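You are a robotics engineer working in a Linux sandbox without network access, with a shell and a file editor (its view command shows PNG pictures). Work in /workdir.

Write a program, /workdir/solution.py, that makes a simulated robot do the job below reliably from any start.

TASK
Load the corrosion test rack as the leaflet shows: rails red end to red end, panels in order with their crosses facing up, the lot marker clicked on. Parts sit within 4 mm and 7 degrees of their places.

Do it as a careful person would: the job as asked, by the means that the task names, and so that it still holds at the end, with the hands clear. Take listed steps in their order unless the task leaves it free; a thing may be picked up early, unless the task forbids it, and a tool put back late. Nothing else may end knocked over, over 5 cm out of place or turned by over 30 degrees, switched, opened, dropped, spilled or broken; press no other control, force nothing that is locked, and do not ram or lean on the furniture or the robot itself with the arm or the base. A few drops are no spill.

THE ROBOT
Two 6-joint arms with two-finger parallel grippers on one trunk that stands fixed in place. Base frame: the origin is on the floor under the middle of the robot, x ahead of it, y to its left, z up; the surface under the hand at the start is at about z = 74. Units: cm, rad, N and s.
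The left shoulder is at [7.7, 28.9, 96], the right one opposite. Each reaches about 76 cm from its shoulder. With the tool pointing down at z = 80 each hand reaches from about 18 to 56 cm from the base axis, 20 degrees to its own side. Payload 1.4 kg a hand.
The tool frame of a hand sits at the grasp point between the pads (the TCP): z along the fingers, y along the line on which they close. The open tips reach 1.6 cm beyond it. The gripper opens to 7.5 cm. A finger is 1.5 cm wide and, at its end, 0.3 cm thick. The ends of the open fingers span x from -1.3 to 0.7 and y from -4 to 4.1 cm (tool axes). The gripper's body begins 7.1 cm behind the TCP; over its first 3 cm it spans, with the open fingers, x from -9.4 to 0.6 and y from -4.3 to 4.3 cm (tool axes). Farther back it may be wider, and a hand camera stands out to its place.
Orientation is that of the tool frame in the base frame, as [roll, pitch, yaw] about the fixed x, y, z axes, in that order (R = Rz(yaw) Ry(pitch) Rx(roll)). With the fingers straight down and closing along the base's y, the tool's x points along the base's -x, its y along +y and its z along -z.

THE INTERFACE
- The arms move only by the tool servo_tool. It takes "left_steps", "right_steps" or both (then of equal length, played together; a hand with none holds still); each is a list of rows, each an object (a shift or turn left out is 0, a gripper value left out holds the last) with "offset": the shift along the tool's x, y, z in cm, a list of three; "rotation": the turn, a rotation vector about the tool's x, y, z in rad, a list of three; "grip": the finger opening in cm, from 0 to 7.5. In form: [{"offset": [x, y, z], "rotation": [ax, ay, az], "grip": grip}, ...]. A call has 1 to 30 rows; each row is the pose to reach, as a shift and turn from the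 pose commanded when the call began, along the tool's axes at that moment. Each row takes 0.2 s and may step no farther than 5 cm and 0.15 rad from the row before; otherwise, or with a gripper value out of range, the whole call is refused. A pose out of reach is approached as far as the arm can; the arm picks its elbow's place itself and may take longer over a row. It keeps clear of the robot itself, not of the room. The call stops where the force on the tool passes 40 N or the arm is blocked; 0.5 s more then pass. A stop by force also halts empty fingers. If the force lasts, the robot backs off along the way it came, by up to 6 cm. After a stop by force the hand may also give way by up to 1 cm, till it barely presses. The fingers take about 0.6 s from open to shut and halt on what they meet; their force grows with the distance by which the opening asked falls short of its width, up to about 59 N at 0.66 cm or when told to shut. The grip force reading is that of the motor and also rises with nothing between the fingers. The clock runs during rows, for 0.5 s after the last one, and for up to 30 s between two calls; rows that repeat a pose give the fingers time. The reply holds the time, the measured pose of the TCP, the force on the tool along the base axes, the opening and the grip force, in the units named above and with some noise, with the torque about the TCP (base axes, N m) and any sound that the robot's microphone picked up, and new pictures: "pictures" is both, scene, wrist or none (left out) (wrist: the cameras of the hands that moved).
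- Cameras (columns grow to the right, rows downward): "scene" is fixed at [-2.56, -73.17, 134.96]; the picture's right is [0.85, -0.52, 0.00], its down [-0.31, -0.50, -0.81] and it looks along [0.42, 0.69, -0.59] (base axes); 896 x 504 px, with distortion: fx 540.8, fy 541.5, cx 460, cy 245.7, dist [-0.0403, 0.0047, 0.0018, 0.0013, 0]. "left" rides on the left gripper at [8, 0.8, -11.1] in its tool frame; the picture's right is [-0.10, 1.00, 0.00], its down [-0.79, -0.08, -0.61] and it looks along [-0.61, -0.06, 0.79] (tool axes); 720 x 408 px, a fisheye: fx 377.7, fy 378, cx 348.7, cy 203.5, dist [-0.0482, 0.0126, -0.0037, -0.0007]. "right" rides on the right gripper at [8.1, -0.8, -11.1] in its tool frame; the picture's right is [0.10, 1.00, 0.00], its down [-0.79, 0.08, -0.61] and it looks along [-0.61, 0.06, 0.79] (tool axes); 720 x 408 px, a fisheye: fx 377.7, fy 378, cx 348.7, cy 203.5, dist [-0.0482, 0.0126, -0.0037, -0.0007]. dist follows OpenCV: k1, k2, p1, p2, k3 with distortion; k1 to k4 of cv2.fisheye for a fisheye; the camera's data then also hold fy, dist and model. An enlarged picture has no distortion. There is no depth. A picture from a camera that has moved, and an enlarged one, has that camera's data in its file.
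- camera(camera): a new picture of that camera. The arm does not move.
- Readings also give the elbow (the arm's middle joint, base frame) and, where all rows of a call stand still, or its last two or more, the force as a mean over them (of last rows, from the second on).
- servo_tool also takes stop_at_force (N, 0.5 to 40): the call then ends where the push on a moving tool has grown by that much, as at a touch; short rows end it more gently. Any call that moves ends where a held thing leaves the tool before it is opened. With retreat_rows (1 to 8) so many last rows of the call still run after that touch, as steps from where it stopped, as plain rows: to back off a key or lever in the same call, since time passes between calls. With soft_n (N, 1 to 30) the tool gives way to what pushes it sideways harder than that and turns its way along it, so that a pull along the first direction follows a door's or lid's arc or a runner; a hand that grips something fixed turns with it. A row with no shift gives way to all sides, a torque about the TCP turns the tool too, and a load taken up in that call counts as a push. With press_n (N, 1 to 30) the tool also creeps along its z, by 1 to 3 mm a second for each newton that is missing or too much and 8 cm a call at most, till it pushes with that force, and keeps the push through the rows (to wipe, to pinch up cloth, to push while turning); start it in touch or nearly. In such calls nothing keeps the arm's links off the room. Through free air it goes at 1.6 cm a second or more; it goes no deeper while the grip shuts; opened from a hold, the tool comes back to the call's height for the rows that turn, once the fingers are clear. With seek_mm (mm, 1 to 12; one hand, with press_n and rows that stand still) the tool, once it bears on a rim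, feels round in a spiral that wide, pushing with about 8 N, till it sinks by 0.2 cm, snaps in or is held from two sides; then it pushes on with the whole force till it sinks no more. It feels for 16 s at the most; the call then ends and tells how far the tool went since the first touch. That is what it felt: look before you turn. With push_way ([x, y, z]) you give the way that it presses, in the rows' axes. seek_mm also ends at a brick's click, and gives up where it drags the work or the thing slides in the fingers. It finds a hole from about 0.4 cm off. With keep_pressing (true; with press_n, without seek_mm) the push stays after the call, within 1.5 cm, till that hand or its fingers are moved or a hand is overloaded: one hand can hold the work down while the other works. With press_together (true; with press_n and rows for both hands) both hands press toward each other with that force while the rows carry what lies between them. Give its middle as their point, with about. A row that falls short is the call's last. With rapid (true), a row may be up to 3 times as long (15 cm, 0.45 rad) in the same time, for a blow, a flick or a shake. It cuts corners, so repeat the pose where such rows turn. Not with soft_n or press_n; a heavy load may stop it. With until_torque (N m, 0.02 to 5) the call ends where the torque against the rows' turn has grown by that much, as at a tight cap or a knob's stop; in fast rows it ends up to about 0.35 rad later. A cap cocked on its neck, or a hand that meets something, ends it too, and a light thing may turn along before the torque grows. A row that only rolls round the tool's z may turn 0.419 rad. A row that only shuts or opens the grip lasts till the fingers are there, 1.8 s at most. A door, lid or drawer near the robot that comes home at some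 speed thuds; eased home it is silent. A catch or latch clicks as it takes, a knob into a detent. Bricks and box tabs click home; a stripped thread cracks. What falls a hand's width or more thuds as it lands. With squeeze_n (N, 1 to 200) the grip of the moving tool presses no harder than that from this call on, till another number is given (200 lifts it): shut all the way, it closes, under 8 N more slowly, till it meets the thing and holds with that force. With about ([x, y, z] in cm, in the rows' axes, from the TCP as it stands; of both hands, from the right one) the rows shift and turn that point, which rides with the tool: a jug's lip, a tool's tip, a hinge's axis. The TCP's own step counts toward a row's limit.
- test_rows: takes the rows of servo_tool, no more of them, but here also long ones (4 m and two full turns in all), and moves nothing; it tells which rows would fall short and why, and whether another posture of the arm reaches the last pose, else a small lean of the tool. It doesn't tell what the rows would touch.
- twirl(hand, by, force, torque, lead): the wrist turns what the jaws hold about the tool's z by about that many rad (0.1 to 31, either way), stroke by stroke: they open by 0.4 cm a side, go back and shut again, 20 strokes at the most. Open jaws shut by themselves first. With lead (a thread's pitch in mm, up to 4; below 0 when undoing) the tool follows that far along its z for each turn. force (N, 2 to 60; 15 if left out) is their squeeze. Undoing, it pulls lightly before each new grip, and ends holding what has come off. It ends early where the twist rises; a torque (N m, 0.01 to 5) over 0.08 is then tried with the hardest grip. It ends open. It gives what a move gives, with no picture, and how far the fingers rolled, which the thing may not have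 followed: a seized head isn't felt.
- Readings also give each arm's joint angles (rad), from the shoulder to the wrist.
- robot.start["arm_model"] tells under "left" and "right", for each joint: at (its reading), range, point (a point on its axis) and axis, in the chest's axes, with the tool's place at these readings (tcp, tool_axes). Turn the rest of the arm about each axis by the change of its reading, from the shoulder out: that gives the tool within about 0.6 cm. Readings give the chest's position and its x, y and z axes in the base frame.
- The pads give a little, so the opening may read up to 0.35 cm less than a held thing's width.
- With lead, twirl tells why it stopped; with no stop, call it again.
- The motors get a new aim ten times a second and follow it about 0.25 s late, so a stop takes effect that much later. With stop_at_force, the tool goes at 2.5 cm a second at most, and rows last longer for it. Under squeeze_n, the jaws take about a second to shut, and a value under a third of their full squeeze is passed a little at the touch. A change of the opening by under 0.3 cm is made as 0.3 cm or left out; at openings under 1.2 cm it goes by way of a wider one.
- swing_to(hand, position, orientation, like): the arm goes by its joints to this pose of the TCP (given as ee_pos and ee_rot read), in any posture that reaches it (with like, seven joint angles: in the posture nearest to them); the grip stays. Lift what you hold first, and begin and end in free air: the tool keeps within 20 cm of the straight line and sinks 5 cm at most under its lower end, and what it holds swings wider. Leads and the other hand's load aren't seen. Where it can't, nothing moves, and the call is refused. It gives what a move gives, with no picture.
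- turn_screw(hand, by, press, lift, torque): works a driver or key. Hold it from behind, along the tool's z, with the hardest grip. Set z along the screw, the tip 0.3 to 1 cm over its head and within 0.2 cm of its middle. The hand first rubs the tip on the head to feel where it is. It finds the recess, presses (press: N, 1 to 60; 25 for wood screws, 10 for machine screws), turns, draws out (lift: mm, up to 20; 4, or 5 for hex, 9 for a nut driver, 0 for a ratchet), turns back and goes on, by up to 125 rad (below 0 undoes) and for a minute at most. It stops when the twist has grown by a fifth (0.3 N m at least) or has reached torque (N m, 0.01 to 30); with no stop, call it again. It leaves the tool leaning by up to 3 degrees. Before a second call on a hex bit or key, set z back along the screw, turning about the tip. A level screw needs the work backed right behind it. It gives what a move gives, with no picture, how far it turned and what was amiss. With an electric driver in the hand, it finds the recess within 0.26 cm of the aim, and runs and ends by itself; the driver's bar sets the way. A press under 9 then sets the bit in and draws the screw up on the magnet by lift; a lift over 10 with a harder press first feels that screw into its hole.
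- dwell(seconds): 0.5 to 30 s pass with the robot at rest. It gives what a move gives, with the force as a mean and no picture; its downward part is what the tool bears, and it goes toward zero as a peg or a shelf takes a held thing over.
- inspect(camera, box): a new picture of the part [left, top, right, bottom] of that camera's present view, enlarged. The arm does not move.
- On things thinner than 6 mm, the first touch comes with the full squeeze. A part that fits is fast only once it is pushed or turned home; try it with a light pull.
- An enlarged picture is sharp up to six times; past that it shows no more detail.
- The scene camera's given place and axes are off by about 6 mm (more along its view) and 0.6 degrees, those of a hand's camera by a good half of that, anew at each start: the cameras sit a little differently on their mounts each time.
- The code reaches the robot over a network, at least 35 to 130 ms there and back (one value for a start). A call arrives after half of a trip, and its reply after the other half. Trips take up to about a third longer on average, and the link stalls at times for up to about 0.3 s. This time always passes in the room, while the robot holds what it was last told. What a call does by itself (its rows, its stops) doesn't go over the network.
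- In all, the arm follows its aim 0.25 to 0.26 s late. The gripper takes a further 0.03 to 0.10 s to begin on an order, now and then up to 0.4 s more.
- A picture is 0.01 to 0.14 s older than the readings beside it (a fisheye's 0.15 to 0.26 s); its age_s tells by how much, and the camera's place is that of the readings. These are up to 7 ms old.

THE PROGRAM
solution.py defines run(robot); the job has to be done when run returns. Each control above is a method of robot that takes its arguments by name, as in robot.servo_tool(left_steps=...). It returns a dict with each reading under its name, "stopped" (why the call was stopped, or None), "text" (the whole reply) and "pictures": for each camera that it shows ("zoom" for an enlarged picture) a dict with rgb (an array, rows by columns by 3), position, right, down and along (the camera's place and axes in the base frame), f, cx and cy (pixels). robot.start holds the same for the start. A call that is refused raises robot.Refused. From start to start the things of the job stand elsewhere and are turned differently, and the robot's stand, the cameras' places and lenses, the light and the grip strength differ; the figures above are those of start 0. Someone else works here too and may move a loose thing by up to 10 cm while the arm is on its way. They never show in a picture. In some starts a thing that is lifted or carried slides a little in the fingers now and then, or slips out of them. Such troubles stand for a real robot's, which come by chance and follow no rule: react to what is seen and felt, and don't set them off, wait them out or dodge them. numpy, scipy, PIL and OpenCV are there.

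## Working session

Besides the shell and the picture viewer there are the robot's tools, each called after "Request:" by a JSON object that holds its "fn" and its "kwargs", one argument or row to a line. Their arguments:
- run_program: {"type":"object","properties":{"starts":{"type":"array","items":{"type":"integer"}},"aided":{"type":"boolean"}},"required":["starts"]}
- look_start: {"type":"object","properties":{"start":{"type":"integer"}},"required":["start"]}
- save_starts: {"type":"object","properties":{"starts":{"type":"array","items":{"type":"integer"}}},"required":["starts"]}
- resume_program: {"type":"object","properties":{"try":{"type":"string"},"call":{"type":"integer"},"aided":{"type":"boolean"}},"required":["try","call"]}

Start 0 reads:
time: 0.0
left_ee_pos: [31.36, 11.38, 98.16]
left_ee_rot: [-3.14, 0.0, 3.14]
left_wrist_force: [0.5, -0.6, -0.4]
left_wrist_torque: [-0.01, 0.0, -0.02]
left_opening: 7.49
left_gripper_force: 0.0
left_joint angles: [0.559, 0.304, 0.0, 1.47, 1.368, 1.569, 0.557]
left_elbow: [14.41, 24.8, 121.2]
right_ee_pos: [30.81, -13.0, 98.15]
right_ee_rot: [3.134, 0.002, -3.14]
right_wrist_force: [-0.3, 0.3, -0.4]
right_wrist_torque: [-0.02, 0.01, 0.07]
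right_opening: 7.49
right_gripper_force: 0.0
right_joint angles: [0.525, 0.246, 0.0, 1.541, 1.349, 1.566, 0.524]
right_elbow: [13.31, -25.8, 121.63]
chest position: [0.02, 0.01, 96.0]
chest axes: [[1.0, -0.0002, 0.0], [0.0002, 1.0, 0.0], [0.0, 0.0, 1.0]]
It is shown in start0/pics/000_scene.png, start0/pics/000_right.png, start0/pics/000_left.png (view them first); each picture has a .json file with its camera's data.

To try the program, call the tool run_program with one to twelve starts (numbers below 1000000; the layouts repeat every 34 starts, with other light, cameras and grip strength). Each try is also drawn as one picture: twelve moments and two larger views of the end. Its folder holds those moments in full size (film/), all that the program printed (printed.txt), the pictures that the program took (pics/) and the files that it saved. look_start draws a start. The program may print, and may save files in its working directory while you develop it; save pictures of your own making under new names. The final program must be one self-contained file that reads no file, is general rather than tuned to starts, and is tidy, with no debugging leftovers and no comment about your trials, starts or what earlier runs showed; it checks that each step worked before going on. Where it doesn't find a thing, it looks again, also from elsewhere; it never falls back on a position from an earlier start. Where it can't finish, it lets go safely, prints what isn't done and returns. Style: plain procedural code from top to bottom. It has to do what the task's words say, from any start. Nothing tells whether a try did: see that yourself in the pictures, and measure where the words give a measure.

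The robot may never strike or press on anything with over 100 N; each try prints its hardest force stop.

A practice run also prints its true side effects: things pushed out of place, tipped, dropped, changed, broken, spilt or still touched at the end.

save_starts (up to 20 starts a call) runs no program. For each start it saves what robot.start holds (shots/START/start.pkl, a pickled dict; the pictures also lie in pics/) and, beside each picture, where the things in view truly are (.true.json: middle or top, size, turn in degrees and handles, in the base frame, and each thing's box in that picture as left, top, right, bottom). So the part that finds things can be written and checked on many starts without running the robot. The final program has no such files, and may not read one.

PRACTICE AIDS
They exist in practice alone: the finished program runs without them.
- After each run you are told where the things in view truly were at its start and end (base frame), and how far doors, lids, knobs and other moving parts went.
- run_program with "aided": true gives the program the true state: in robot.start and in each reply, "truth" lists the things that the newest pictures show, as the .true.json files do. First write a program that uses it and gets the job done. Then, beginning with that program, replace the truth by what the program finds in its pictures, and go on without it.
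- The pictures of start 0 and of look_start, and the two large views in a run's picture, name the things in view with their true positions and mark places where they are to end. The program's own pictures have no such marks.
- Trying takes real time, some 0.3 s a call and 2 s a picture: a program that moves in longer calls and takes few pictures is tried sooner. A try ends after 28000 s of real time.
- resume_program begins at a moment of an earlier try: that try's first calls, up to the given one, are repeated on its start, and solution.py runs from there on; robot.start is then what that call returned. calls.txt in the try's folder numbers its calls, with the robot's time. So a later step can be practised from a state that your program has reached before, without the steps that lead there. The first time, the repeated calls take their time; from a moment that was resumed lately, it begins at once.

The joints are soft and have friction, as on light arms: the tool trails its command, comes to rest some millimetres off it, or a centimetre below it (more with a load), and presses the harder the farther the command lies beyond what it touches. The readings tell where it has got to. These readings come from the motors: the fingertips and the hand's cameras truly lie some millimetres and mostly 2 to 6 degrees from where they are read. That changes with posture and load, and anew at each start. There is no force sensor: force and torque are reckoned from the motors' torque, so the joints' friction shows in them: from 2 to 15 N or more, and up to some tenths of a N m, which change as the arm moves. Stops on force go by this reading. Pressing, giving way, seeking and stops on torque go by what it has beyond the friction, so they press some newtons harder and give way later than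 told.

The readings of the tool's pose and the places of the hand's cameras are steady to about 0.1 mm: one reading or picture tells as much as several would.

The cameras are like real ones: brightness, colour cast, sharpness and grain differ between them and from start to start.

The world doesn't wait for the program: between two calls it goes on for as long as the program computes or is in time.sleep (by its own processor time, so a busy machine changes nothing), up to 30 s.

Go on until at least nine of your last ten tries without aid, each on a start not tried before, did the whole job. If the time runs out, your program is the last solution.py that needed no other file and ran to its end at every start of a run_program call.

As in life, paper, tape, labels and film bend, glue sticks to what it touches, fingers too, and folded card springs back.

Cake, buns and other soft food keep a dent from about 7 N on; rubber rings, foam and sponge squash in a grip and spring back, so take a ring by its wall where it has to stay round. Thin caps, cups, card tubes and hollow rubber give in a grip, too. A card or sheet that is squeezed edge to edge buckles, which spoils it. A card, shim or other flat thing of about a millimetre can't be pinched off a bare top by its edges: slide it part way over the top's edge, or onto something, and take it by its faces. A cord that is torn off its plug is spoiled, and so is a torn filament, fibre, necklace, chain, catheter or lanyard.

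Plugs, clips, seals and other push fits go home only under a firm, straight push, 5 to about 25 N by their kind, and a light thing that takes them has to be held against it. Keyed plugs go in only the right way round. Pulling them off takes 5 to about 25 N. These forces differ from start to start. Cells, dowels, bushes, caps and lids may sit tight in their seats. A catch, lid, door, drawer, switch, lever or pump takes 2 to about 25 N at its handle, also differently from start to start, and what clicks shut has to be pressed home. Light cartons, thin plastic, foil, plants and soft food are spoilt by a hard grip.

```bash
cd /workdir; ls -laR . | head -50; cat start0/pics/*.json; nproc; free -g; python3 -c "import cv2, scipy, numpy; print(cv2.__version__, scipy.__version__, numpy.__version__)"
```

```text
.:
total 16
drwxr-xr-x  4 agent agent 4096 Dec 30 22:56 .
drwxr-xr-x 22 root  root  4096 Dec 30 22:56 ..
drwxr-xr-x  2 agent agent 4096 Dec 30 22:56 pics
drwxr-xr-x  3 agent agent 4096 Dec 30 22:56 start0

./pics:
total 8
drwxr-xr-x 2 agent agent 4096 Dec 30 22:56 .
drwxr-xr-x 4 agent agent 4096 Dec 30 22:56 ..

./start0:
total 12
drwxr-xr-x 3 agent agent 4096 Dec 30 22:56 .
drwxr-xr-x 4 agent agent 4096 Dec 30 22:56 ..
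drwxr-xr-x 2 agent agent 4096 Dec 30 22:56 pics

./start0/pics:
total 1612
drwxr-xr-x 2 agent agent   4096 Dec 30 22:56 .
drwxr-xr-x 3 agent agent   4096 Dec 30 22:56 ..
-rw-r--r-- 1 agent agent    274 Jan  1  1970 000_left.json
-rw-r--r-- 1 agent agent 454685 Jan  1  1970 000_left.png
-rw-r--r-- 1 agent agent    275 Jan  1  1970 000_right.json
-rw-r--r-- 1 agent agent 405632 Jan  1  1970 000_right.png
-rw-r--r-- 1 agent agent    274 Jan  1  1970 000_scene.json
-rw-r--r-- 1 agent agent 759793 Jan  1  1970 000_scene.png
{"position": [23.3, 12.26, 109.31], "right": [0.0999, 0.995, -0.0018], "down": [0.7863, -0.0778, 0.6129], "along": [0.6097, -0.0627, -0.7901], "f": 377.7, "cx": 348.7, "cy": 203.5, "fy": 378.0, "dist": [-0.0482, 0.0126, -0.0037, -0.0007], "model": "fisheye", "age_s": 0.214}{"position": [22.73, -13.99, 109.27], "right": [-0.0993, 0.9951, 0.0064], "down": [0.7849, 0.0744, 0.6151], "along": [0.6116, 0.0661, -0.7884], "f": 377.7, "cx": 348.7, "cy": 203.5, "fy": 378.0, "dist": [-0.0482, 0.0126, -0.0037, -0.0007], "model": "fisheye", "age_s": 0.201}{"position": [-2.56, -73.17, 134.96], "right": [0.855, -0.5186, 0.0], "down": [-0.3051, -0.5031, -0.8086], "along": [0.4193, 0.6914, -0.5884], "f": 540.8, "cx": 460.0, "cy": 245.7, "fy": 541.5, "dist": [-0.0403, 0.0047, 0.0018, 0.0013, 0], "model": "radial", "age_s": 0.032}2
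               total        used        free      shared  buff/cache   available
Mem:               3           0           3           0           0           3
Swap:              0           0           0
4.12.0 1.16.1 2.3.5
```

View /workdir/start0/pics/000_scene.png

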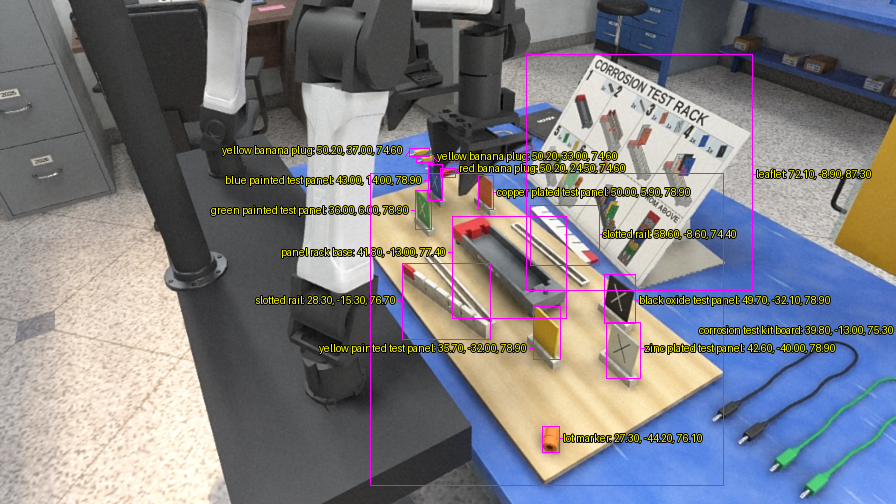

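View /workdir/start0/pics/000_right.png

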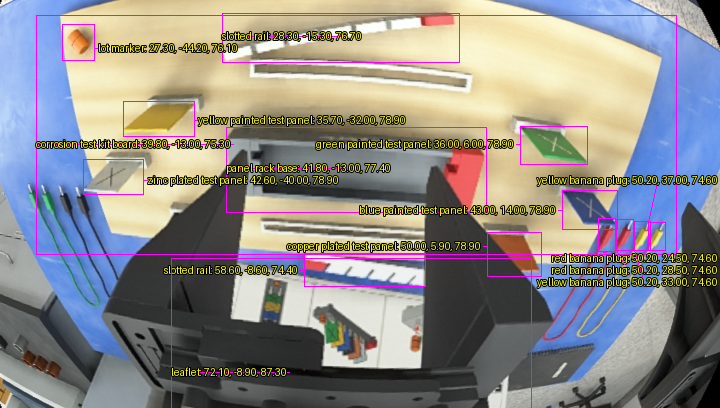

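View /workdir/start0/pics/000_left.png

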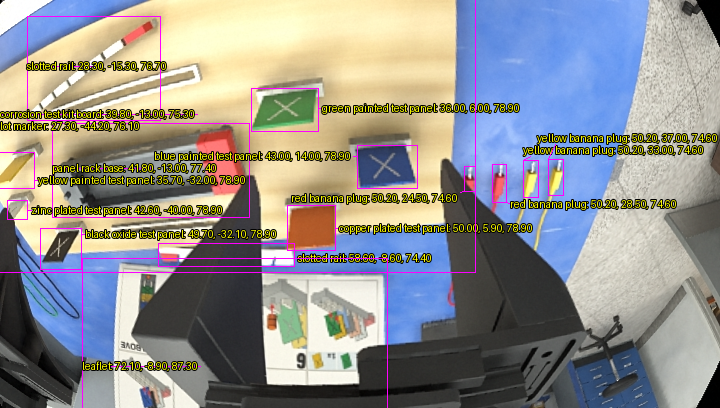

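Request:
{"fn": "save_starts", "kwargs": {
  "starts": [0,1,2,3,4,5,6,7,8,9,10,11,12,13,14,15,16,17,18,19]
}}

```text
shots/0: start.pkl, pics/000_scene.true.json, pics/000_right.true.json, pics/000_left.true.json
shots/1: start.pkl, pics/000_scene.true.json, pics/000_right.true.json, pics/000_left.true.json
shots/2: start.pkl, pics/000_scene.true.json, pics/000_right.true.json, pics/000_left.true.json
shots/3: start.pkl, pics/000_scene.true.json, pics/000_right.true.json, pics/000_left.true.json
shots/4: start.pkl, pics/000_scene.true.json, pics/000_right.true.json, pics/000_left.true.json
shots/5: start.pkl, pics/000_scene.true.json, pics/000_right.true.json, pics/000_left.true.json
shots/6: start.pkl, pics/000_scene.true.json, pics/000_right.true.json, pics/000_left.true.json
shots/7: start.pkl, pics/000_scene.true.json, pics/000_right.true.json, pics/000_left.true.json
shots/8: start.pkl, pics/000_scene.true.json, pics/000_right.true.json, pics/000_left.true.json
shots/9: start.pkl, pics/000_scene.true.json, pics/000_right.true.json, pics/000_left.true.json
shots/10: start.pkl, pics/000_scene.true.json, pics/000_right.true.json, pics/000_left.true.json
shots/11: start.pkl, pics/000_scene.true.json, pics/000_right.true.json, pics/000_left.true.json
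shots/12: start.pkl, pics/000_scene.true.json, pics/000_right.true.json, pics/000_left.true.json
shots/13: start.pkl, pics/000_scene.true.json, pics/000_right.true.json, pics/000_left.true.json
shots/14: start.pkl, pics/000_scene.true.json, pics/000_right.true.json, pics/000_left.true.json
shots/15: start.pkl, pics/000_scene.true.json, pics/000_right.true.json, pics/000_left.true.json
shots/16: start.pkl, pics/000_scene.true.json, pics/000_right.true.json, pics/000_left.true.json
shots/17: start.pkl, pics/000_scene.true.json, pics/000_right.true.json, pics/000_left.true.json
shots/18: start.pkl, pics/000_scene.true.json, pics/000_right.true.json, pics/000_left.true.json
shots/19: start.pkl, pics/000_scene.true.json, pics/000_right.true.json, pics/000_left.true.json
```

Request:
{"fn": "save_starts", "kwargs": {
  "starts": [20,21,22,23,24,25,26,27,28,29,30,31,32,33]
}}

```text
shots/20: start.pkl, pics/000_scene.true.json, pics/000_right.true.json, pics/000_left.true.json
shots/21: start.pkl, pics/000_scene.true.json, pics/000_right.true.json, pics/000_left.true.json
shots/22: start.pkl, pics/000_scene.true.json, pics/000_right.true.json, pics/000_left.true.json
shots/23: start.pkl, pics/000_scene.true.json, pics/000_right.true.json, pics/000_left.true.json
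shots/24: start.pkl, pics/000_scene.true.json, pics/000_right.true.json, pics/000_left.true.json
shots/25: start.pkl, pics/000_scene.true.json, pics/000_right.true.json, pics/000_left.true.json
shots/26: start.pkl, pics/000_scene.true.json, pics/000_right.true.json, pics/000_left.true.json
shots/27: start.pkl, pics/000_scene.true.json, pics/000_right.true.json, pics/000_left.true.json
shots/28: start.pkl, pics/000_scene.true.json, pics/000_right.true.json, pics/000_left.true.json
shots/29: start.pkl, pics/000_scene.true.json, pics/000_right.true.json, pics/000_left.true.json
shots/30: start.pkl, pics/000_scene.true.json, pics/000_right.true.json, pics/000_left.true.json
shots/31: start.pkl, pics/000_scene.true.json, pics/000_right.true.json, pics/000_left.true.json
shots/32: start.pkl, pics/000_scene.true.json, pics/000_right.true.json, pics/000_left.true.json
shots/33: start.pkl, pics/000_scene.true.json, pics/000_right.true.json, pics/000_left.true.json
```

```bash
cd /workdir; ls -R shots/0; cat shots/0/pics/000_scene.true.json; python3 -c "
import pickle
d=pickle.load(open('shots/0/start.pkl','rb'))
for k,v in d.items():
    if k=='pictures':
        for c,p in v.items(): print(c,{a:(b if a!='rgb' else b.shape) for a,b in p.items()})
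    else: print(k,repr(v))
"
```

```text
shots/0:
pics
start.pkl

shots/0/pics:
000_left.json
000_left.png
000_left.true.json
000_right.json
000_right.png
000_right.true.json
000_scene.json
000_scene.png
000_scene.true.json
{"time_s": 0.0, "things": [{"name": "panel rack base", "centre": [41.8, -13.0, 77.4], "size": [25.0, 6.6, 4.4], "yaw": -90.0, "tilt": 0, "foot_top_z": [75.2, 79.6], "box": [452, 216, 566, 318]}, {"name": "slotted rail", "centre": [28.3, -15.3, 76.7], "size": [20.0, 0.8, 3.0], "yaw": -78.0, "tilt": 0, "foot_top_z": [75.2, 78.2], "box": [402, 263, 490, 339]}, {"name": "slotted rail", "centre": [58.6, -8.6, 74.4], "size": [20.0, 0.8, 3.0], "yaw": 82.0, "tilt": 90, "foot_top_z": [74.0, 74.8], "box": [530, 205, 599, 265]}, {"name": "zinc plated test panel", "centre": [42.6, -40.0, 78.9], "size": [0.3, 5.0, 7.5], "yaw": 180.0, "tilt": 0, "foot_top_z": [75.2, 82.7], "box": [606, 322, 640, 378]}, {"name": "copper plated test panel", "centre": [50.0, 5.9, 78.9], "size": [0.3, 5.0, 7.5], "yaw": 0.0, "tilt": 0, "foot_top_z": [75.2, 82.7], "box": [478, 175, 493, 209]}, {"name": "black oxide test panel", "centre": [49.7, -32.1, 78.9], "size": [0.3, 5.0, 7.5], "yaw": 180.0, "tilt": 0, "foot_top_z": [75.2, 82.7], "box": [604, 274, 635, 323]}, {"name": "blue painted test panel", "centre": [43.0, 14.0, 78.9], "size": [0.3, 5.0, 7.5], "yaw": 180.0, "tilt": 0, "foot_top_z": [75.2, 82.7], "box": [428, 164, 442, 200]}, {"name": "yellow painted test panel", "centre": [35.7, -32.0, 78.9], "size": [0.3, 5.0, 7.5], "yaw": 0.0, "tilt": 0, "foot_top_z": [75.2, 82.7], "box": [533, 306, 560, 359]}, {"name": "green painted test panel", "centre": [36.0, 6.0, 78.9], "size": [0.3, 5.0, 7.5], "yaw": 180.0, "tilt": 0, "foot_top_z": [75.2, 82.7], "box": [415, 190, 431, 229]}, {"name":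 "lot marker", "centre": [27.3, -44.2, 76.1], "size": [1.8, 1.8, 2.6], "yaw": -47.0, "tilt": 90, "foot_top_z": [75.0, 77.1], "box": [542, 426, 559, 452]}, {"name": "corrosion test kit board", "centre": [39.8, -13.0, 75.3], "size": [70.0, 32.0, 2.6], "yaw": -90.0, "tilt": 0, "foot_top_z": [74.0, 76.6], "box": [370, 173, 723, 485]}, {"name": "red banana plug", "centre": [50.2, 24.5, 74.6], "size": [1.2, 1.2, 4.6], "yaw": -90.0, "tilt": 90, "foot_top_z": [74.0, 75.2], "box": [440, 168, 455, 177]}, {"name": "red banana plug", "centre": [50.2, 28.5, 74.6], "size": [1.2, 1.2, 4.6], "yaw": -90.0, "tilt": 90, "foot_top_z": [74.0, 75.2]}, {"name": "yellow banana plug", "centre": [50.2, 33.0, 74.6], "size": [1.2, 1.2, 4.6], "yaw": -90.0, "tilt": 90, "foot_top_z": [74.0, 75.2], "box": [416, 155, 433, 162]}, {"name": "yellow banana plug", "centre": [50.2, 37.0, 74.6], "size": [1.2, 1.2, 4.6], "yaw": -90.0, "tilt": 90, "foot_top_z": [74.0, 75.2], "box": [409, 148, 429, 156]}, {"name": "leaflet", "centre": [72.1, -8.9, 87.3], "size": [42.0, 19.3, 26.5], "yaw": -99.0, "tilt": 0, "foot_top_z": [74.0, 100.5], "box": [526, 54, 752, 290]}]}stopped None
text 'time: 0.0\nleft_ee_pos: [31.36, 11.38, 98.16]\nleft_ee_rot: [-3.14, 0.0, 3.14]\nleft_wrist_force: [0.5, -0.6, -0.4]\nleft_wrist_torque: [-0.01, 0.0, -0.02]\nleft_opening: 7.49\nleft_gripper_force: 0.0\nleft_joint angles: [0.559, 0.304, 0.0, 1.47, 1.368, 1.569, 0.557]\nleft_elbow: [14.41, 24.8, 121.2]\nright_ee_pos: [30.81, -13.0, 98.15]\nright_ee_rot: [3.134, 0.002, -3.14]\nright_wrist_force: [-0.3, 0.3, -0.4]\nright_wrist_torque: [-0.02, 0.01, 0.07]\nright_opening: 7.49\nright_gripper_force: 0.0\nright_joint angles: [0.525, 0.246, 0.0, 1.541, 1.349, 1.566, 0.524]\nright_elbow: [13.31, -25.8, 121.63]\nchest position: [0.02, 0.01, 96.0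]\nchest axes: [[1.0, -0.0002, 0.0], [0.0002, 1.0, 0.0], [0.0, 0.0, 1.0]]'
time 0.0
left_ee_pos [31.36, 11.38, 98.16]
left_ee_rot [-3.14, 0.0, 3.14]
left_wrist_force [0.5, -0.6, -0.4]
left_wrist_torque [-0.01, 0.0, -0.02]
left_opening 7.49
left_gripper_force 0.0
left_joint angles [0.559, 0.304, 0.0, 1.47, 1.368, 1.569, 0.557]
left_elbow [14.41, 24.8, 121.2]
right_ee_pos [30.81, -13.0, 98.15]
right_ee_rot [3.134, 0.002, -3.14]
right_wrist_force [-0.3, 0.3, -0.4]
right_wrist_torque [-0.02, 0.01, 0.07]
right_opening 7.49
right_gripper_force 0.0
right_joint angles [0.525, 0.246, 0.0, 1.541, 1.349, 1.566, 0.524]
right_elbow [13.31, -25.8, 121.63]
chest position [0.02, 0.01, 96.0]
chest axes [[1.0, -0.0002, 0.0], [0.0002, 1.0, 0.0], [0.0, 0.0, 1.0]]
scene {'position': array([ -2.56, -73.17, 134.96]), 'right': array([ 0.855 , -0.5186,  0.    ]), 'down': array([-0.3051, -0.5031, -0.8086]), 'along': array([ 0.4193,  0.6914, -0.5884]), 'f': 540.8, 'cx': 460.0, 'cy': 245.7, 'fy': 541.5, 'dist': array([-0.0403,  0.0047,  0.0018,  0.0013,  0.    ]), 'model': 'radial', 'age_s': 0.032, 'rgb': (504, 896, 3)}
right {'position': array([ 22.73, -13.99, 109.27]), 'right': array([-0.0993,  0.9951,  0.0064]), 'down': array([0.7849, 0.0744, 0.6151]), 'along': array([ 0.6116,  0.0661, -0.7884]), 'f': 377.7, 'cx': 348.7, 'cy': 203.5, 'fy': 378.0, 'dist': array([-0.0482,  0.0126, -0.0037, -0.0007]), 'model': 'fisheye', 'age_s': 0.201, 'rgb': (408, 720, 3)}
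left {'position': array([ 23.3 ,  12.26, 109.31]), 'right': array([ 0.0999,  0.995 , -0.0018]), 'down': array([ 0.7863, -0.0778,  0.6129]), 'along': array([ 0.6097, -0.0627, -0.7901]), 'f': 377.7, 'cx': 348.7, 'cy': 203.5, 'fy': 378.0, 'dist': array([-0.0482,  0.0126, -0.0037, -0.0007]), 'model': 'fisheye', 'age_s': 0.214, 'rgb': (408, 720, 3)}
arm_model {'left': {'at': [0.55781, 0.30299, 0.0, 1.46869, 1.36834, 1.56923, 0.55589], 'range': [[-2.58309, 3.01942], [-1.53589, 2.05949], [0.0, 0.0], [0.03491, 3.05433], [-1.53589, 1.53589], [0.03491, 3.10669], [-2.05949, 2.05949]], 'point': [[6.0, 30.0, -4.09], [7.7, 28.94, 0.0], [7.7, 28.94, 0.0], [14.38, 24.77, 25.2], [35.76, 11.43, 26.19], [39.12, 9.33, 18.79], [35.78, 11.42, 15.26]], 'axis': [[0.0, 0.0, -1.0], [0.5293, 0.8484, 0.0], [0.0, 0.0, 0.0], [0.5293, 0.8484, 0.0], [0.5293, 0.8484, 0.0], [0.8484, -0.5293, 0.0016], [-0.0005, 0.0022, 1.0]], 'slides': [False, False, False, False, False, False, False], 'tcp': [31.38, 11.4, 2.16], 'tool_axes': [[-1.0, 0.0019, -0.0005], [0.0019, 1.0, -0.0022], [0.0005, -0.0022, -1.0]]}, 'right': {'at': [0.52587, 0.24679, 0.0, 1.54095, 1.34844, 1.56643, 0.52342], 'range': [[-2.58309, 3.01942], [-1.53589, 2.05949], [0.0, 0.0], [0.03491, 3.05433], [-1.53589, 1.53589], [0.03491, 3.10669], [-2.05949, 2.05949]], 'point': [[6.0, -30.0, -4.09], [7.73, -28.99, 0.0], [7.73, -28.99, 0.0], [13.31, -25.76, 25.6], [35.11, -13.1, 26.19], [38.57, -11.1, 18.81], [35.16, -13.06, 15.26]], 'axis': [[0.0, 0.0, 1.0], [-0.502, 0.8649, 0.0], [0.0, 0.0, 0.0], [-0.502, 0.8649, 0.0], [-0.502, 0.8649, 0.0], [-0.8648, -0.502, -0.0056], [0.0026, 0.0066, -1.0]], 'slides': [False, False, False, False, False, False, False], 'tcp': [30.79, -12.98, 2.15], 'tool_axes': [[-1.0, -0.0025, -0.0026], [-0.0026, 1.0, 0.0066], [0.0026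, 0.0066, -1.0]]}}
```

```bash
cd /workdir; python3 -c "
import json
for s in range(34):
    T={}
    L=[]
    for c in ['scene','right','left']:
        for t in json.load(open(f'shots/{s}/pics/000_{c}.true.json'))['things']:
            k=(t['name'],tuple(t['centre']))
            T[k]=t
    print('---',s)
    for k,t in sorted(T.items()):
        if any(w in t['name'] for w in ['panel','rail','marker','board','leaflet']):
            print('  ',t['name'][:22].ljust(22),t['centre'],t['size'],t['yaw'],t['tilt'])
    print('   others:',sorted(set(t['name'] for t in T.values() if not any(w in t['name'] for w in ['panel','rail','marker','board','leaflet']))))
" > layouts.txt; head -150 layouts.txt
```

```text
--- 0
   black oxide test panel [49.7, -32.1, 78.9] [0.3, 5.0, 7.5] 180.0 0
   blue painted test pane [43.0, 14.0, 78.9] [0.3, 5.0, 7.5] 180.0 0
   copper plated test pan [50.0, 5.9, 78.9] [0.3, 5.0, 7.5] 0.0 0
   corrosion test kit boa [39.8, -13.0, 75.3] [70.0, 32.0, 2.6] -90.0 0
   green painted test pan [36.0, 6.0, 78.9] [0.3, 5.0, 7.5] 180.0 0
   leaflet                [72.1, -8.9, 87.3] [42.0, 19.3, 26.5] -99.0 0
   lot marker             [27.3, -44.2, 76.1] [1.8, 1.8, 2.6] -47.0 90
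   panel rack base        [41.8, -13.0, 77.4] [25.0, 6.6, 4.4] -90.0 0
   slotted rail           [28.3, -15.3, 76.7] [20.0, 0.8, 3.0] -78.0 0
   slotted rail           [58.6, -8.6, 74.4] [20.0, 0.8, 3.0] 82.0 90
   yellow painted test pa [35.7, -32.0, 78.9] [0.3, 5.0, 7.5] 0.0 0
   zinc plated test panel [42.6, -40.0, 78.9] [0.3, 5.0, 7.5] 180.0 0
   others: ['red banana plug', 'yellow banana plug']
--- 1
   black oxide test panel [55.2, -28.1, 78.9] [0.3, 5.0, 7.5] 179.0 0
   blue painted test pane [48.7, 18.0, 78.9] [0.3, 5.0, 7.5] 179.0 0
   copper plated test pan [55.6, 9.9, 78.9] [0.3, 5.0, 7.5] -1.0 0
   green painted test pan [41.6, 10.1, 78.9] [0.3, 5.0, 7.5] 179.0 0
   lot marker             [43.9, -34.7, 76.1] [1.8, 1.8, 2.6] 103.0 90
   panel rack base        [47.4, -9.0, 77.4] [25.0, 6.6, 4.4] -91.0 0
   slotted rail           [37.9, -8.9, 76.7] [20.0, 0.8, 3.0] -91.0 0
   slotted rail           [56.9, -9.1, 76.7] [20.0, 0.8, 3.0] 89.0 0
   yellow painted test pa [41.2, -27.9, 78.9] [0.3, 5.0, 7.5] -1.0 0
   zinc plated test panel [48.1, -36.0, 78.9] [0.3, 5.0, 7.5] 179.0 0
   others: ['black banana plug', 'red banana plug', 'yellow banana plug']
--- 2
   black oxide test panel [50.4, -38.2, 78.9] [0.3, 5.0, 7.5] -179.0 0
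   blue painted test pane [43.0, 7.8, 78.9] [0.3, 5.0, 7.5] -179.0 0
   copper plated test pan [50.0, -0.2, 78.9] [0.3, 5.0, 7.5] 1.0 0
   corrosion test kit boa [40.2, -19.3, 75.3] [70.0, 32.0, 2.6] -89.0 0
   green painted test pan [36.0, -0.3, 78.9] [0.3, 5.0, 7.5] -179.0 0
   leaflet                [71.0, -10.9, 87.3] [42.0, 19.3, 26.5] -85.0 0
   lot marker             [28.5, -39.3, 76.1] [1.8, 1.8, 2.6] 97.0 90
   panel rack base        [42.2, -19.2, 77.4] [25.0, 6.6, 4.4] -89.0 0
   slotted rail           [32.7, -19.3, 76.7] [20.0, 0.8, 3.0] -89.0 0
   slotted rail           [51.7, -19.2, 76.7] [20.0, 0.8, 3.0] 91.0 0
   yellow painted test pa [36.4, -38.3, 78.9] [0.3, 5.0, 7.5] 1.0 0
   zinc plated test panel [43.5, -46.2, 78.9] [0.3, 5.0, 7.5] -179.0 0
   others: ['red banana plug', 'yellow banana plug']
--- 3
   black oxide test panel [59.7, -33.7, 78.9] [0.3, 5.0, 7.5] -179.0 0
   blue painted test pane [52.1, 12.2, 78.9] [0.3, 5.0, 7.5] -179.0 0
   copper plated test pan [59.2, 4.3, 78.9] [0.3, 5.0, 7.5] 1.0 0
   corrosion test kit boa [49.4, -14.9, 75.3] [70.0, 32.0, 2.6] -89.0 0
   green painted test pan [45.2, 4.1, 78.9] [0.3, 5.0, 7.5] -179.0 0
   lot marker             [44.0, -39.5, 76.1] [1.8, 1.8, 2.6] -134.0 90
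   panel rack base        [36.5, -7.1, 77.4] [25.0, 6.6, 4.4] 89.0 0
   slotted rail           [41.9, -15.0, 76.7] [20.0, 0.8, 3.0] -89.0 0
   slotted rail           [60.9, -14.7, 76.7] [20.0, 0.8, 3.0] 91.0 0
   yellow painted test pa [45.7, -33.9, 78.9] [0.3, 5.0, 7.5] 1.0 0
   zinc plated test panel [52.8, -41.8, 78.9] [0.3, 5.0, 7.5] -179.0 0
   others: ['black banana plug', 'green banana plug']
--- 4
   black oxide test panel [44.8, -38.0, 78.9] [0.3, 5.0, 7.5] -180.0 0
   blue painted test pane [37.6, 8.0, 78.9] [0.3, 5.0, 7.5] -180.0 0
   copper plated test pan [44.6, 0.0, 78.9] [0.3, 5.0, 7.5] 0.0 0
   corrosion test kit boa [34.7, -19.0, 75.3] [70.0, 32.0, 2.6] -90.0 0
   green painted test pan [30.6, 0.0, 78.9] [0.3, 5.0, 7.5] -180.0 0
   leaflet                [65.3, -17.3, 87.3] [42.0, 19.3, 26.5] -82.0 0
   lot marker             [25.0, -45.2, 76.1] [1.8, 1.8, 2.6] 155.0 90
   panel rack base        [36.7, -19.0, 77.4] [25.0, 6.6, 4.4] -90.0 0
   slotted rail           [27.2, -19.0, 76.7] [20.0, 0.8, 3.0] -90.0 0
   slotted rail           [46.2, -19.0, 76.7] [20.0, 0.8, 3.0] 90.0 0
   yellow painted test pa [30.8, -38.0, 78.9] [0.3, 5.0, 7.5] 0.0 0
   zinc plated test panel [37.8, -46.0, 78.9] [0.3, 5.0, 7.5] -180.0 0
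   others: ['red banana plug', 'yellow banana plug']
--- 5
   black oxide test panel [50.7, -27.5, 78.9] [0.3, 5.0, 7.5] -179.0 0
   blue painted test pane [42.6, 18.4, 78.9] [0.3, 5.0, 7.5] -179.0 0
   copper plated test pan [49.8, 10.5, 78.9] [0.3, 5.0, 7.5] 1.0 0
   corrosion test kit boa [40.2, -8.7, 75.3] [70.0, 32.0, 2.6] -89.0 0
   green painted test pan [35.8, 10.2, 78.9] [0.3, 5.0, 7.5] -179.0 0
   leaflet                [71.7, -14.6, 87.3] [42.0, 19.3, 26.5] -91.0 0
   lot marker             [29.5, -34.6, 76.1] [1.8, 1.8, 2.6] -53.0 90
   panel rack base        [42.2, -8.7, 77.4] [25.0, 6.6, 4.4] -89.0 0
   slotted rail           [35.6, -10.8, 76.7] [20.0, 0.8, 3.0] 95.0 0
   slotted rail           [51.7, -8.4, 76.7] [20.0, 0.8, 3.0] 91.0 0
   yellow painted test pa [36.7, -27.8, 78.9] [0.3, 5.0, 7.5] 1.0 0
   zinc plated test panel [43.9, -35.6, 78.9] [0.3, 5.0, 7.5] -179.0 0
   others: ['red banana plug', 'yellow banana plug']
--- 6
   black oxide test panel [54.4, -32.4, 78.9] [0.3, 5.0, 7.5] 179.0 0
   blue painted test pane [48.0, 13.7, 78.9] [0.3, 5.0, 7.5] 179.0 0
   copper plated test pan [54.9, 5.6, 78.9] [0.3, 5.0, 7.5] -1.0 0
   corrosion test kit boa [44.6, -13.2, 75.3] [70.0, 32.0, 2.6] -91.0 0
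   green painted test pan [40.9, 5.8, 78.9] [0.3, 5.0, 7.5] 179.0 0
   lot marker             [26.0, -22.9, 74.9] [1.8, 1.8, 2.6] -149.0 90
   panel rack base        [46.6, -13.3, 77.4] [25.0, 6.6, 4.4] -91.0 0
   slotted rail           [37.1, -13.2, 76.7] [20.0, 0.8, 3.0] -91.0 0
   slotted rail           [56.1, -13.4, 76.7] [20.0, 0.8, 3.0] 89.0 0
   yellow painted test pa [40.4, -32.2, 78.9] [0.3, 5.0, 7.5] -1.0 0
   zinc plated test panel [47.3, -40.3, 78.9] [0.3, 5.0, 7.5] 179.0 0
   others: ['red banana plug']
--- 7
   black oxide test panel [45.1, -38.1, 78.9] [0.3, 5.0, 7.5] 179.0 0
   blue painted test pane [39.0, 8.1, 78.9] [0.3, 5.0, 7.5] 179.0 0
   copper plated test pan [45.8, -0.1, 78.9] [0.3, 5.0, 7.5] -1.0 0
   corrosion test kit boa [35.4, -18.9, 75.3] [70.0, 32.0, 2.6] -91.0 0
   green painted test pan [31.8, 0.2, 78.9] [0.3, 5.0, 7.5] 179.0 0
   leaflet                [65.4, -9.8, 87.3] [42.0, 19.3, 26.5] -94.0 0
   lot marker             [24.4, -45.7, 76.1] [1.8, 1.8, 2.6] -124.0 90
   panel rack base        [39.8, -24.0, 77.4] [25.0, 6.6, 4.4] -92.0 0
   slotted rail           [27.9, -18.7, 76.7] [20.0, 0.8, 3.0] -91.0 0
   slotted rail           [49.8, -18.9, 76.7] [20.0, 0.8, 3.0] 91.0 0
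   yellow painted test pa [31.1, -37.8, 78.9] [0.3, 5.0, 7.5] -1.0 0
   zinc plated test panel [37.9, -45.9, 78.9] [0.3, 5.0, 7.5] 179.0 0
   others: ['black banana plug', 'red banana plug', 'yellow banana plug']
--- 8
   black oxide test panel [55.1, -37.8, 78.9] [0.3, 5.0, 7.5] -179.0 0
   blue painted test pane [47.4, 8.1, 78.9] [0.3, 5.0, 7.5] -179.0 0
   copper plated test pan [54.6, 0.2, 78.9] [0.3, 5.0, 7.5] 1.0 0
   green painted test pan [40.6, 0.0, 78.9] [0.3, 5.0, 7.5] -179.0 0
   lot marker             [41.1, -44.7, 76.1] [1.8, 1.8, 2.6] 55.0 90
   panel rack base        [49.2, -17.5, 77.4] [25.0, 6.6, 4.4] -95.0 0
   slotted rail           [37.3, -19.0, 76.7] [20.0, 0.8, 3.0] -89.0 0
   slotted rail           [56.3, -18.8, 76.7] [20.0, 0.8, 3.0] 91.0 0
   yellow painted test pa [41.1, -38.0, 78.9] [0.3, 5.0, 7.5] 1.0 0
   zinc plated test panel [48.2, -45.9, 78.9] [0.3, 5.0, 7.5] -179.0 0
   others: ['black banana plug', 'red banana plug', 'yellow banana plug']
--- 9
   black oxide test panel [49.9, -33.1, 78.9] [0.3, 5.0, 7.5] 178.0 0
   blue painted test pane [44.3, 13.1, 78.9] [0.3, 5.0, 7.5] 178.0 0
   copper plated test pan [51.1, 4.9, 78.9] [0.3, 5.0, 7.5] -2.0 0
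   corrosion test kit boa [40.5, -13.8, 75.3] [70.0, 32.0, 2.6] -92.0 0
   green painted test pan [37.1, 5.3, 78.9] [0.3, 5.0, 7.5] 178.0 0
   leaflet                [71.1, -10.6, 87.3] [42.0, 19.3, 26.5] -94.0 0
   lot marker             [26.0, -47.0, 76.1] [1.8, 1.8, 2.6] -74.0 90
   panel rack base        [42.5, -13.8, 77.4] [25.0, 6.6, 4.4] -92.0 0
   slotted rail           [33.0, -13.5, 76.7] [20.0, 0.8, 3.0] -92.0 0
   slotted rail           [54.7, -9.5, 76.7] [20.0, 0.8, 3.0] -87.0 0
   yellow painted test pa [35.9, -32.6, 78.9] [0.3, 5.0, 7.5] -2.0 0
   zinc plated test panel [42.6, -40.9, 78.9] [0.3, 5.0, 7.5] 178.0 0
   others: ['red banana plug', 'yellow banana plug']
--- 10
   black oxide test panel [50.7, -33.8, 78.9] [0.3, 5.0, 7.5] -179.0 0
   blue painted test pane [42.8, 12.0, 78.9] [0.3, 5.0, 7.5] -179.0 0
   copper plated test pan [50.0, 4.2, 78.9] [0.3, 5.0, 7.5] 1.0 0
   corrosion test kit boa [40.3, -15.0, 75.3] [70.0, 32.0, 2.6] -89.0 0
   green painted test pan [36.0, 3.9, 78.9] [0.3, 5.0, 7.5] -179.0 0
   lot marker             [31.1, -47.5, 76.1] [1.8, 1.8, 2.6] 3.0 90
   panel rack base        [42.3, -15.0, 77.4] [25.0, 6.6, 4.4] -89.0 0
   slotted rail           [32.8, -15.2, 76.7] [20.0, 0.8, 3.0] -89.0 0
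   slotted rail           [51.8, -14.8, 76.7] [20.0, 0.8, 3.0] 91.0 0
   yellow painted test pa [36.7, -34.1, 78.9] [0.3, 5.0, 7.5] 1.0 0
   zinc plated test panel [43.8, -42.0, 78.9] [0.3, 5.0, 7.5] -179.0 0
   others: ['black banana plug', 'green banana plug', 'red banana plug']
--- 11
   black oxide test panel [52.9, -38.5, 78.9] [0.3, 5.0, 7.5] 179.0 0
   blue painted test pane [46.5, 7.6, 78.9] [0.3, 5.0, 7.5] 179.0 0
```

```bash
cd /workdir; mkdir -p my; python3 -c "
import pickle,cv2,numpy as np
for g in range(0,36,6):
    ims=[]
    for s in range(g,g+6):
        d=pickle.load(open(f'shots/{s%34}/start.pkl','rb'))
        im=d['pictures']['scene']['rgb'][:,:,::-1].copy()
        cv2.putText(im,str(s),(10,30),0,1,(0,0,255),2)
        ims.append(im)
    cv2.imwrite(f'my/sc{g}.png',np.vstack([np.hstack(ims[i:i+2]) for i in range(0,6,2)]))
"
```

```text
(no output)
```

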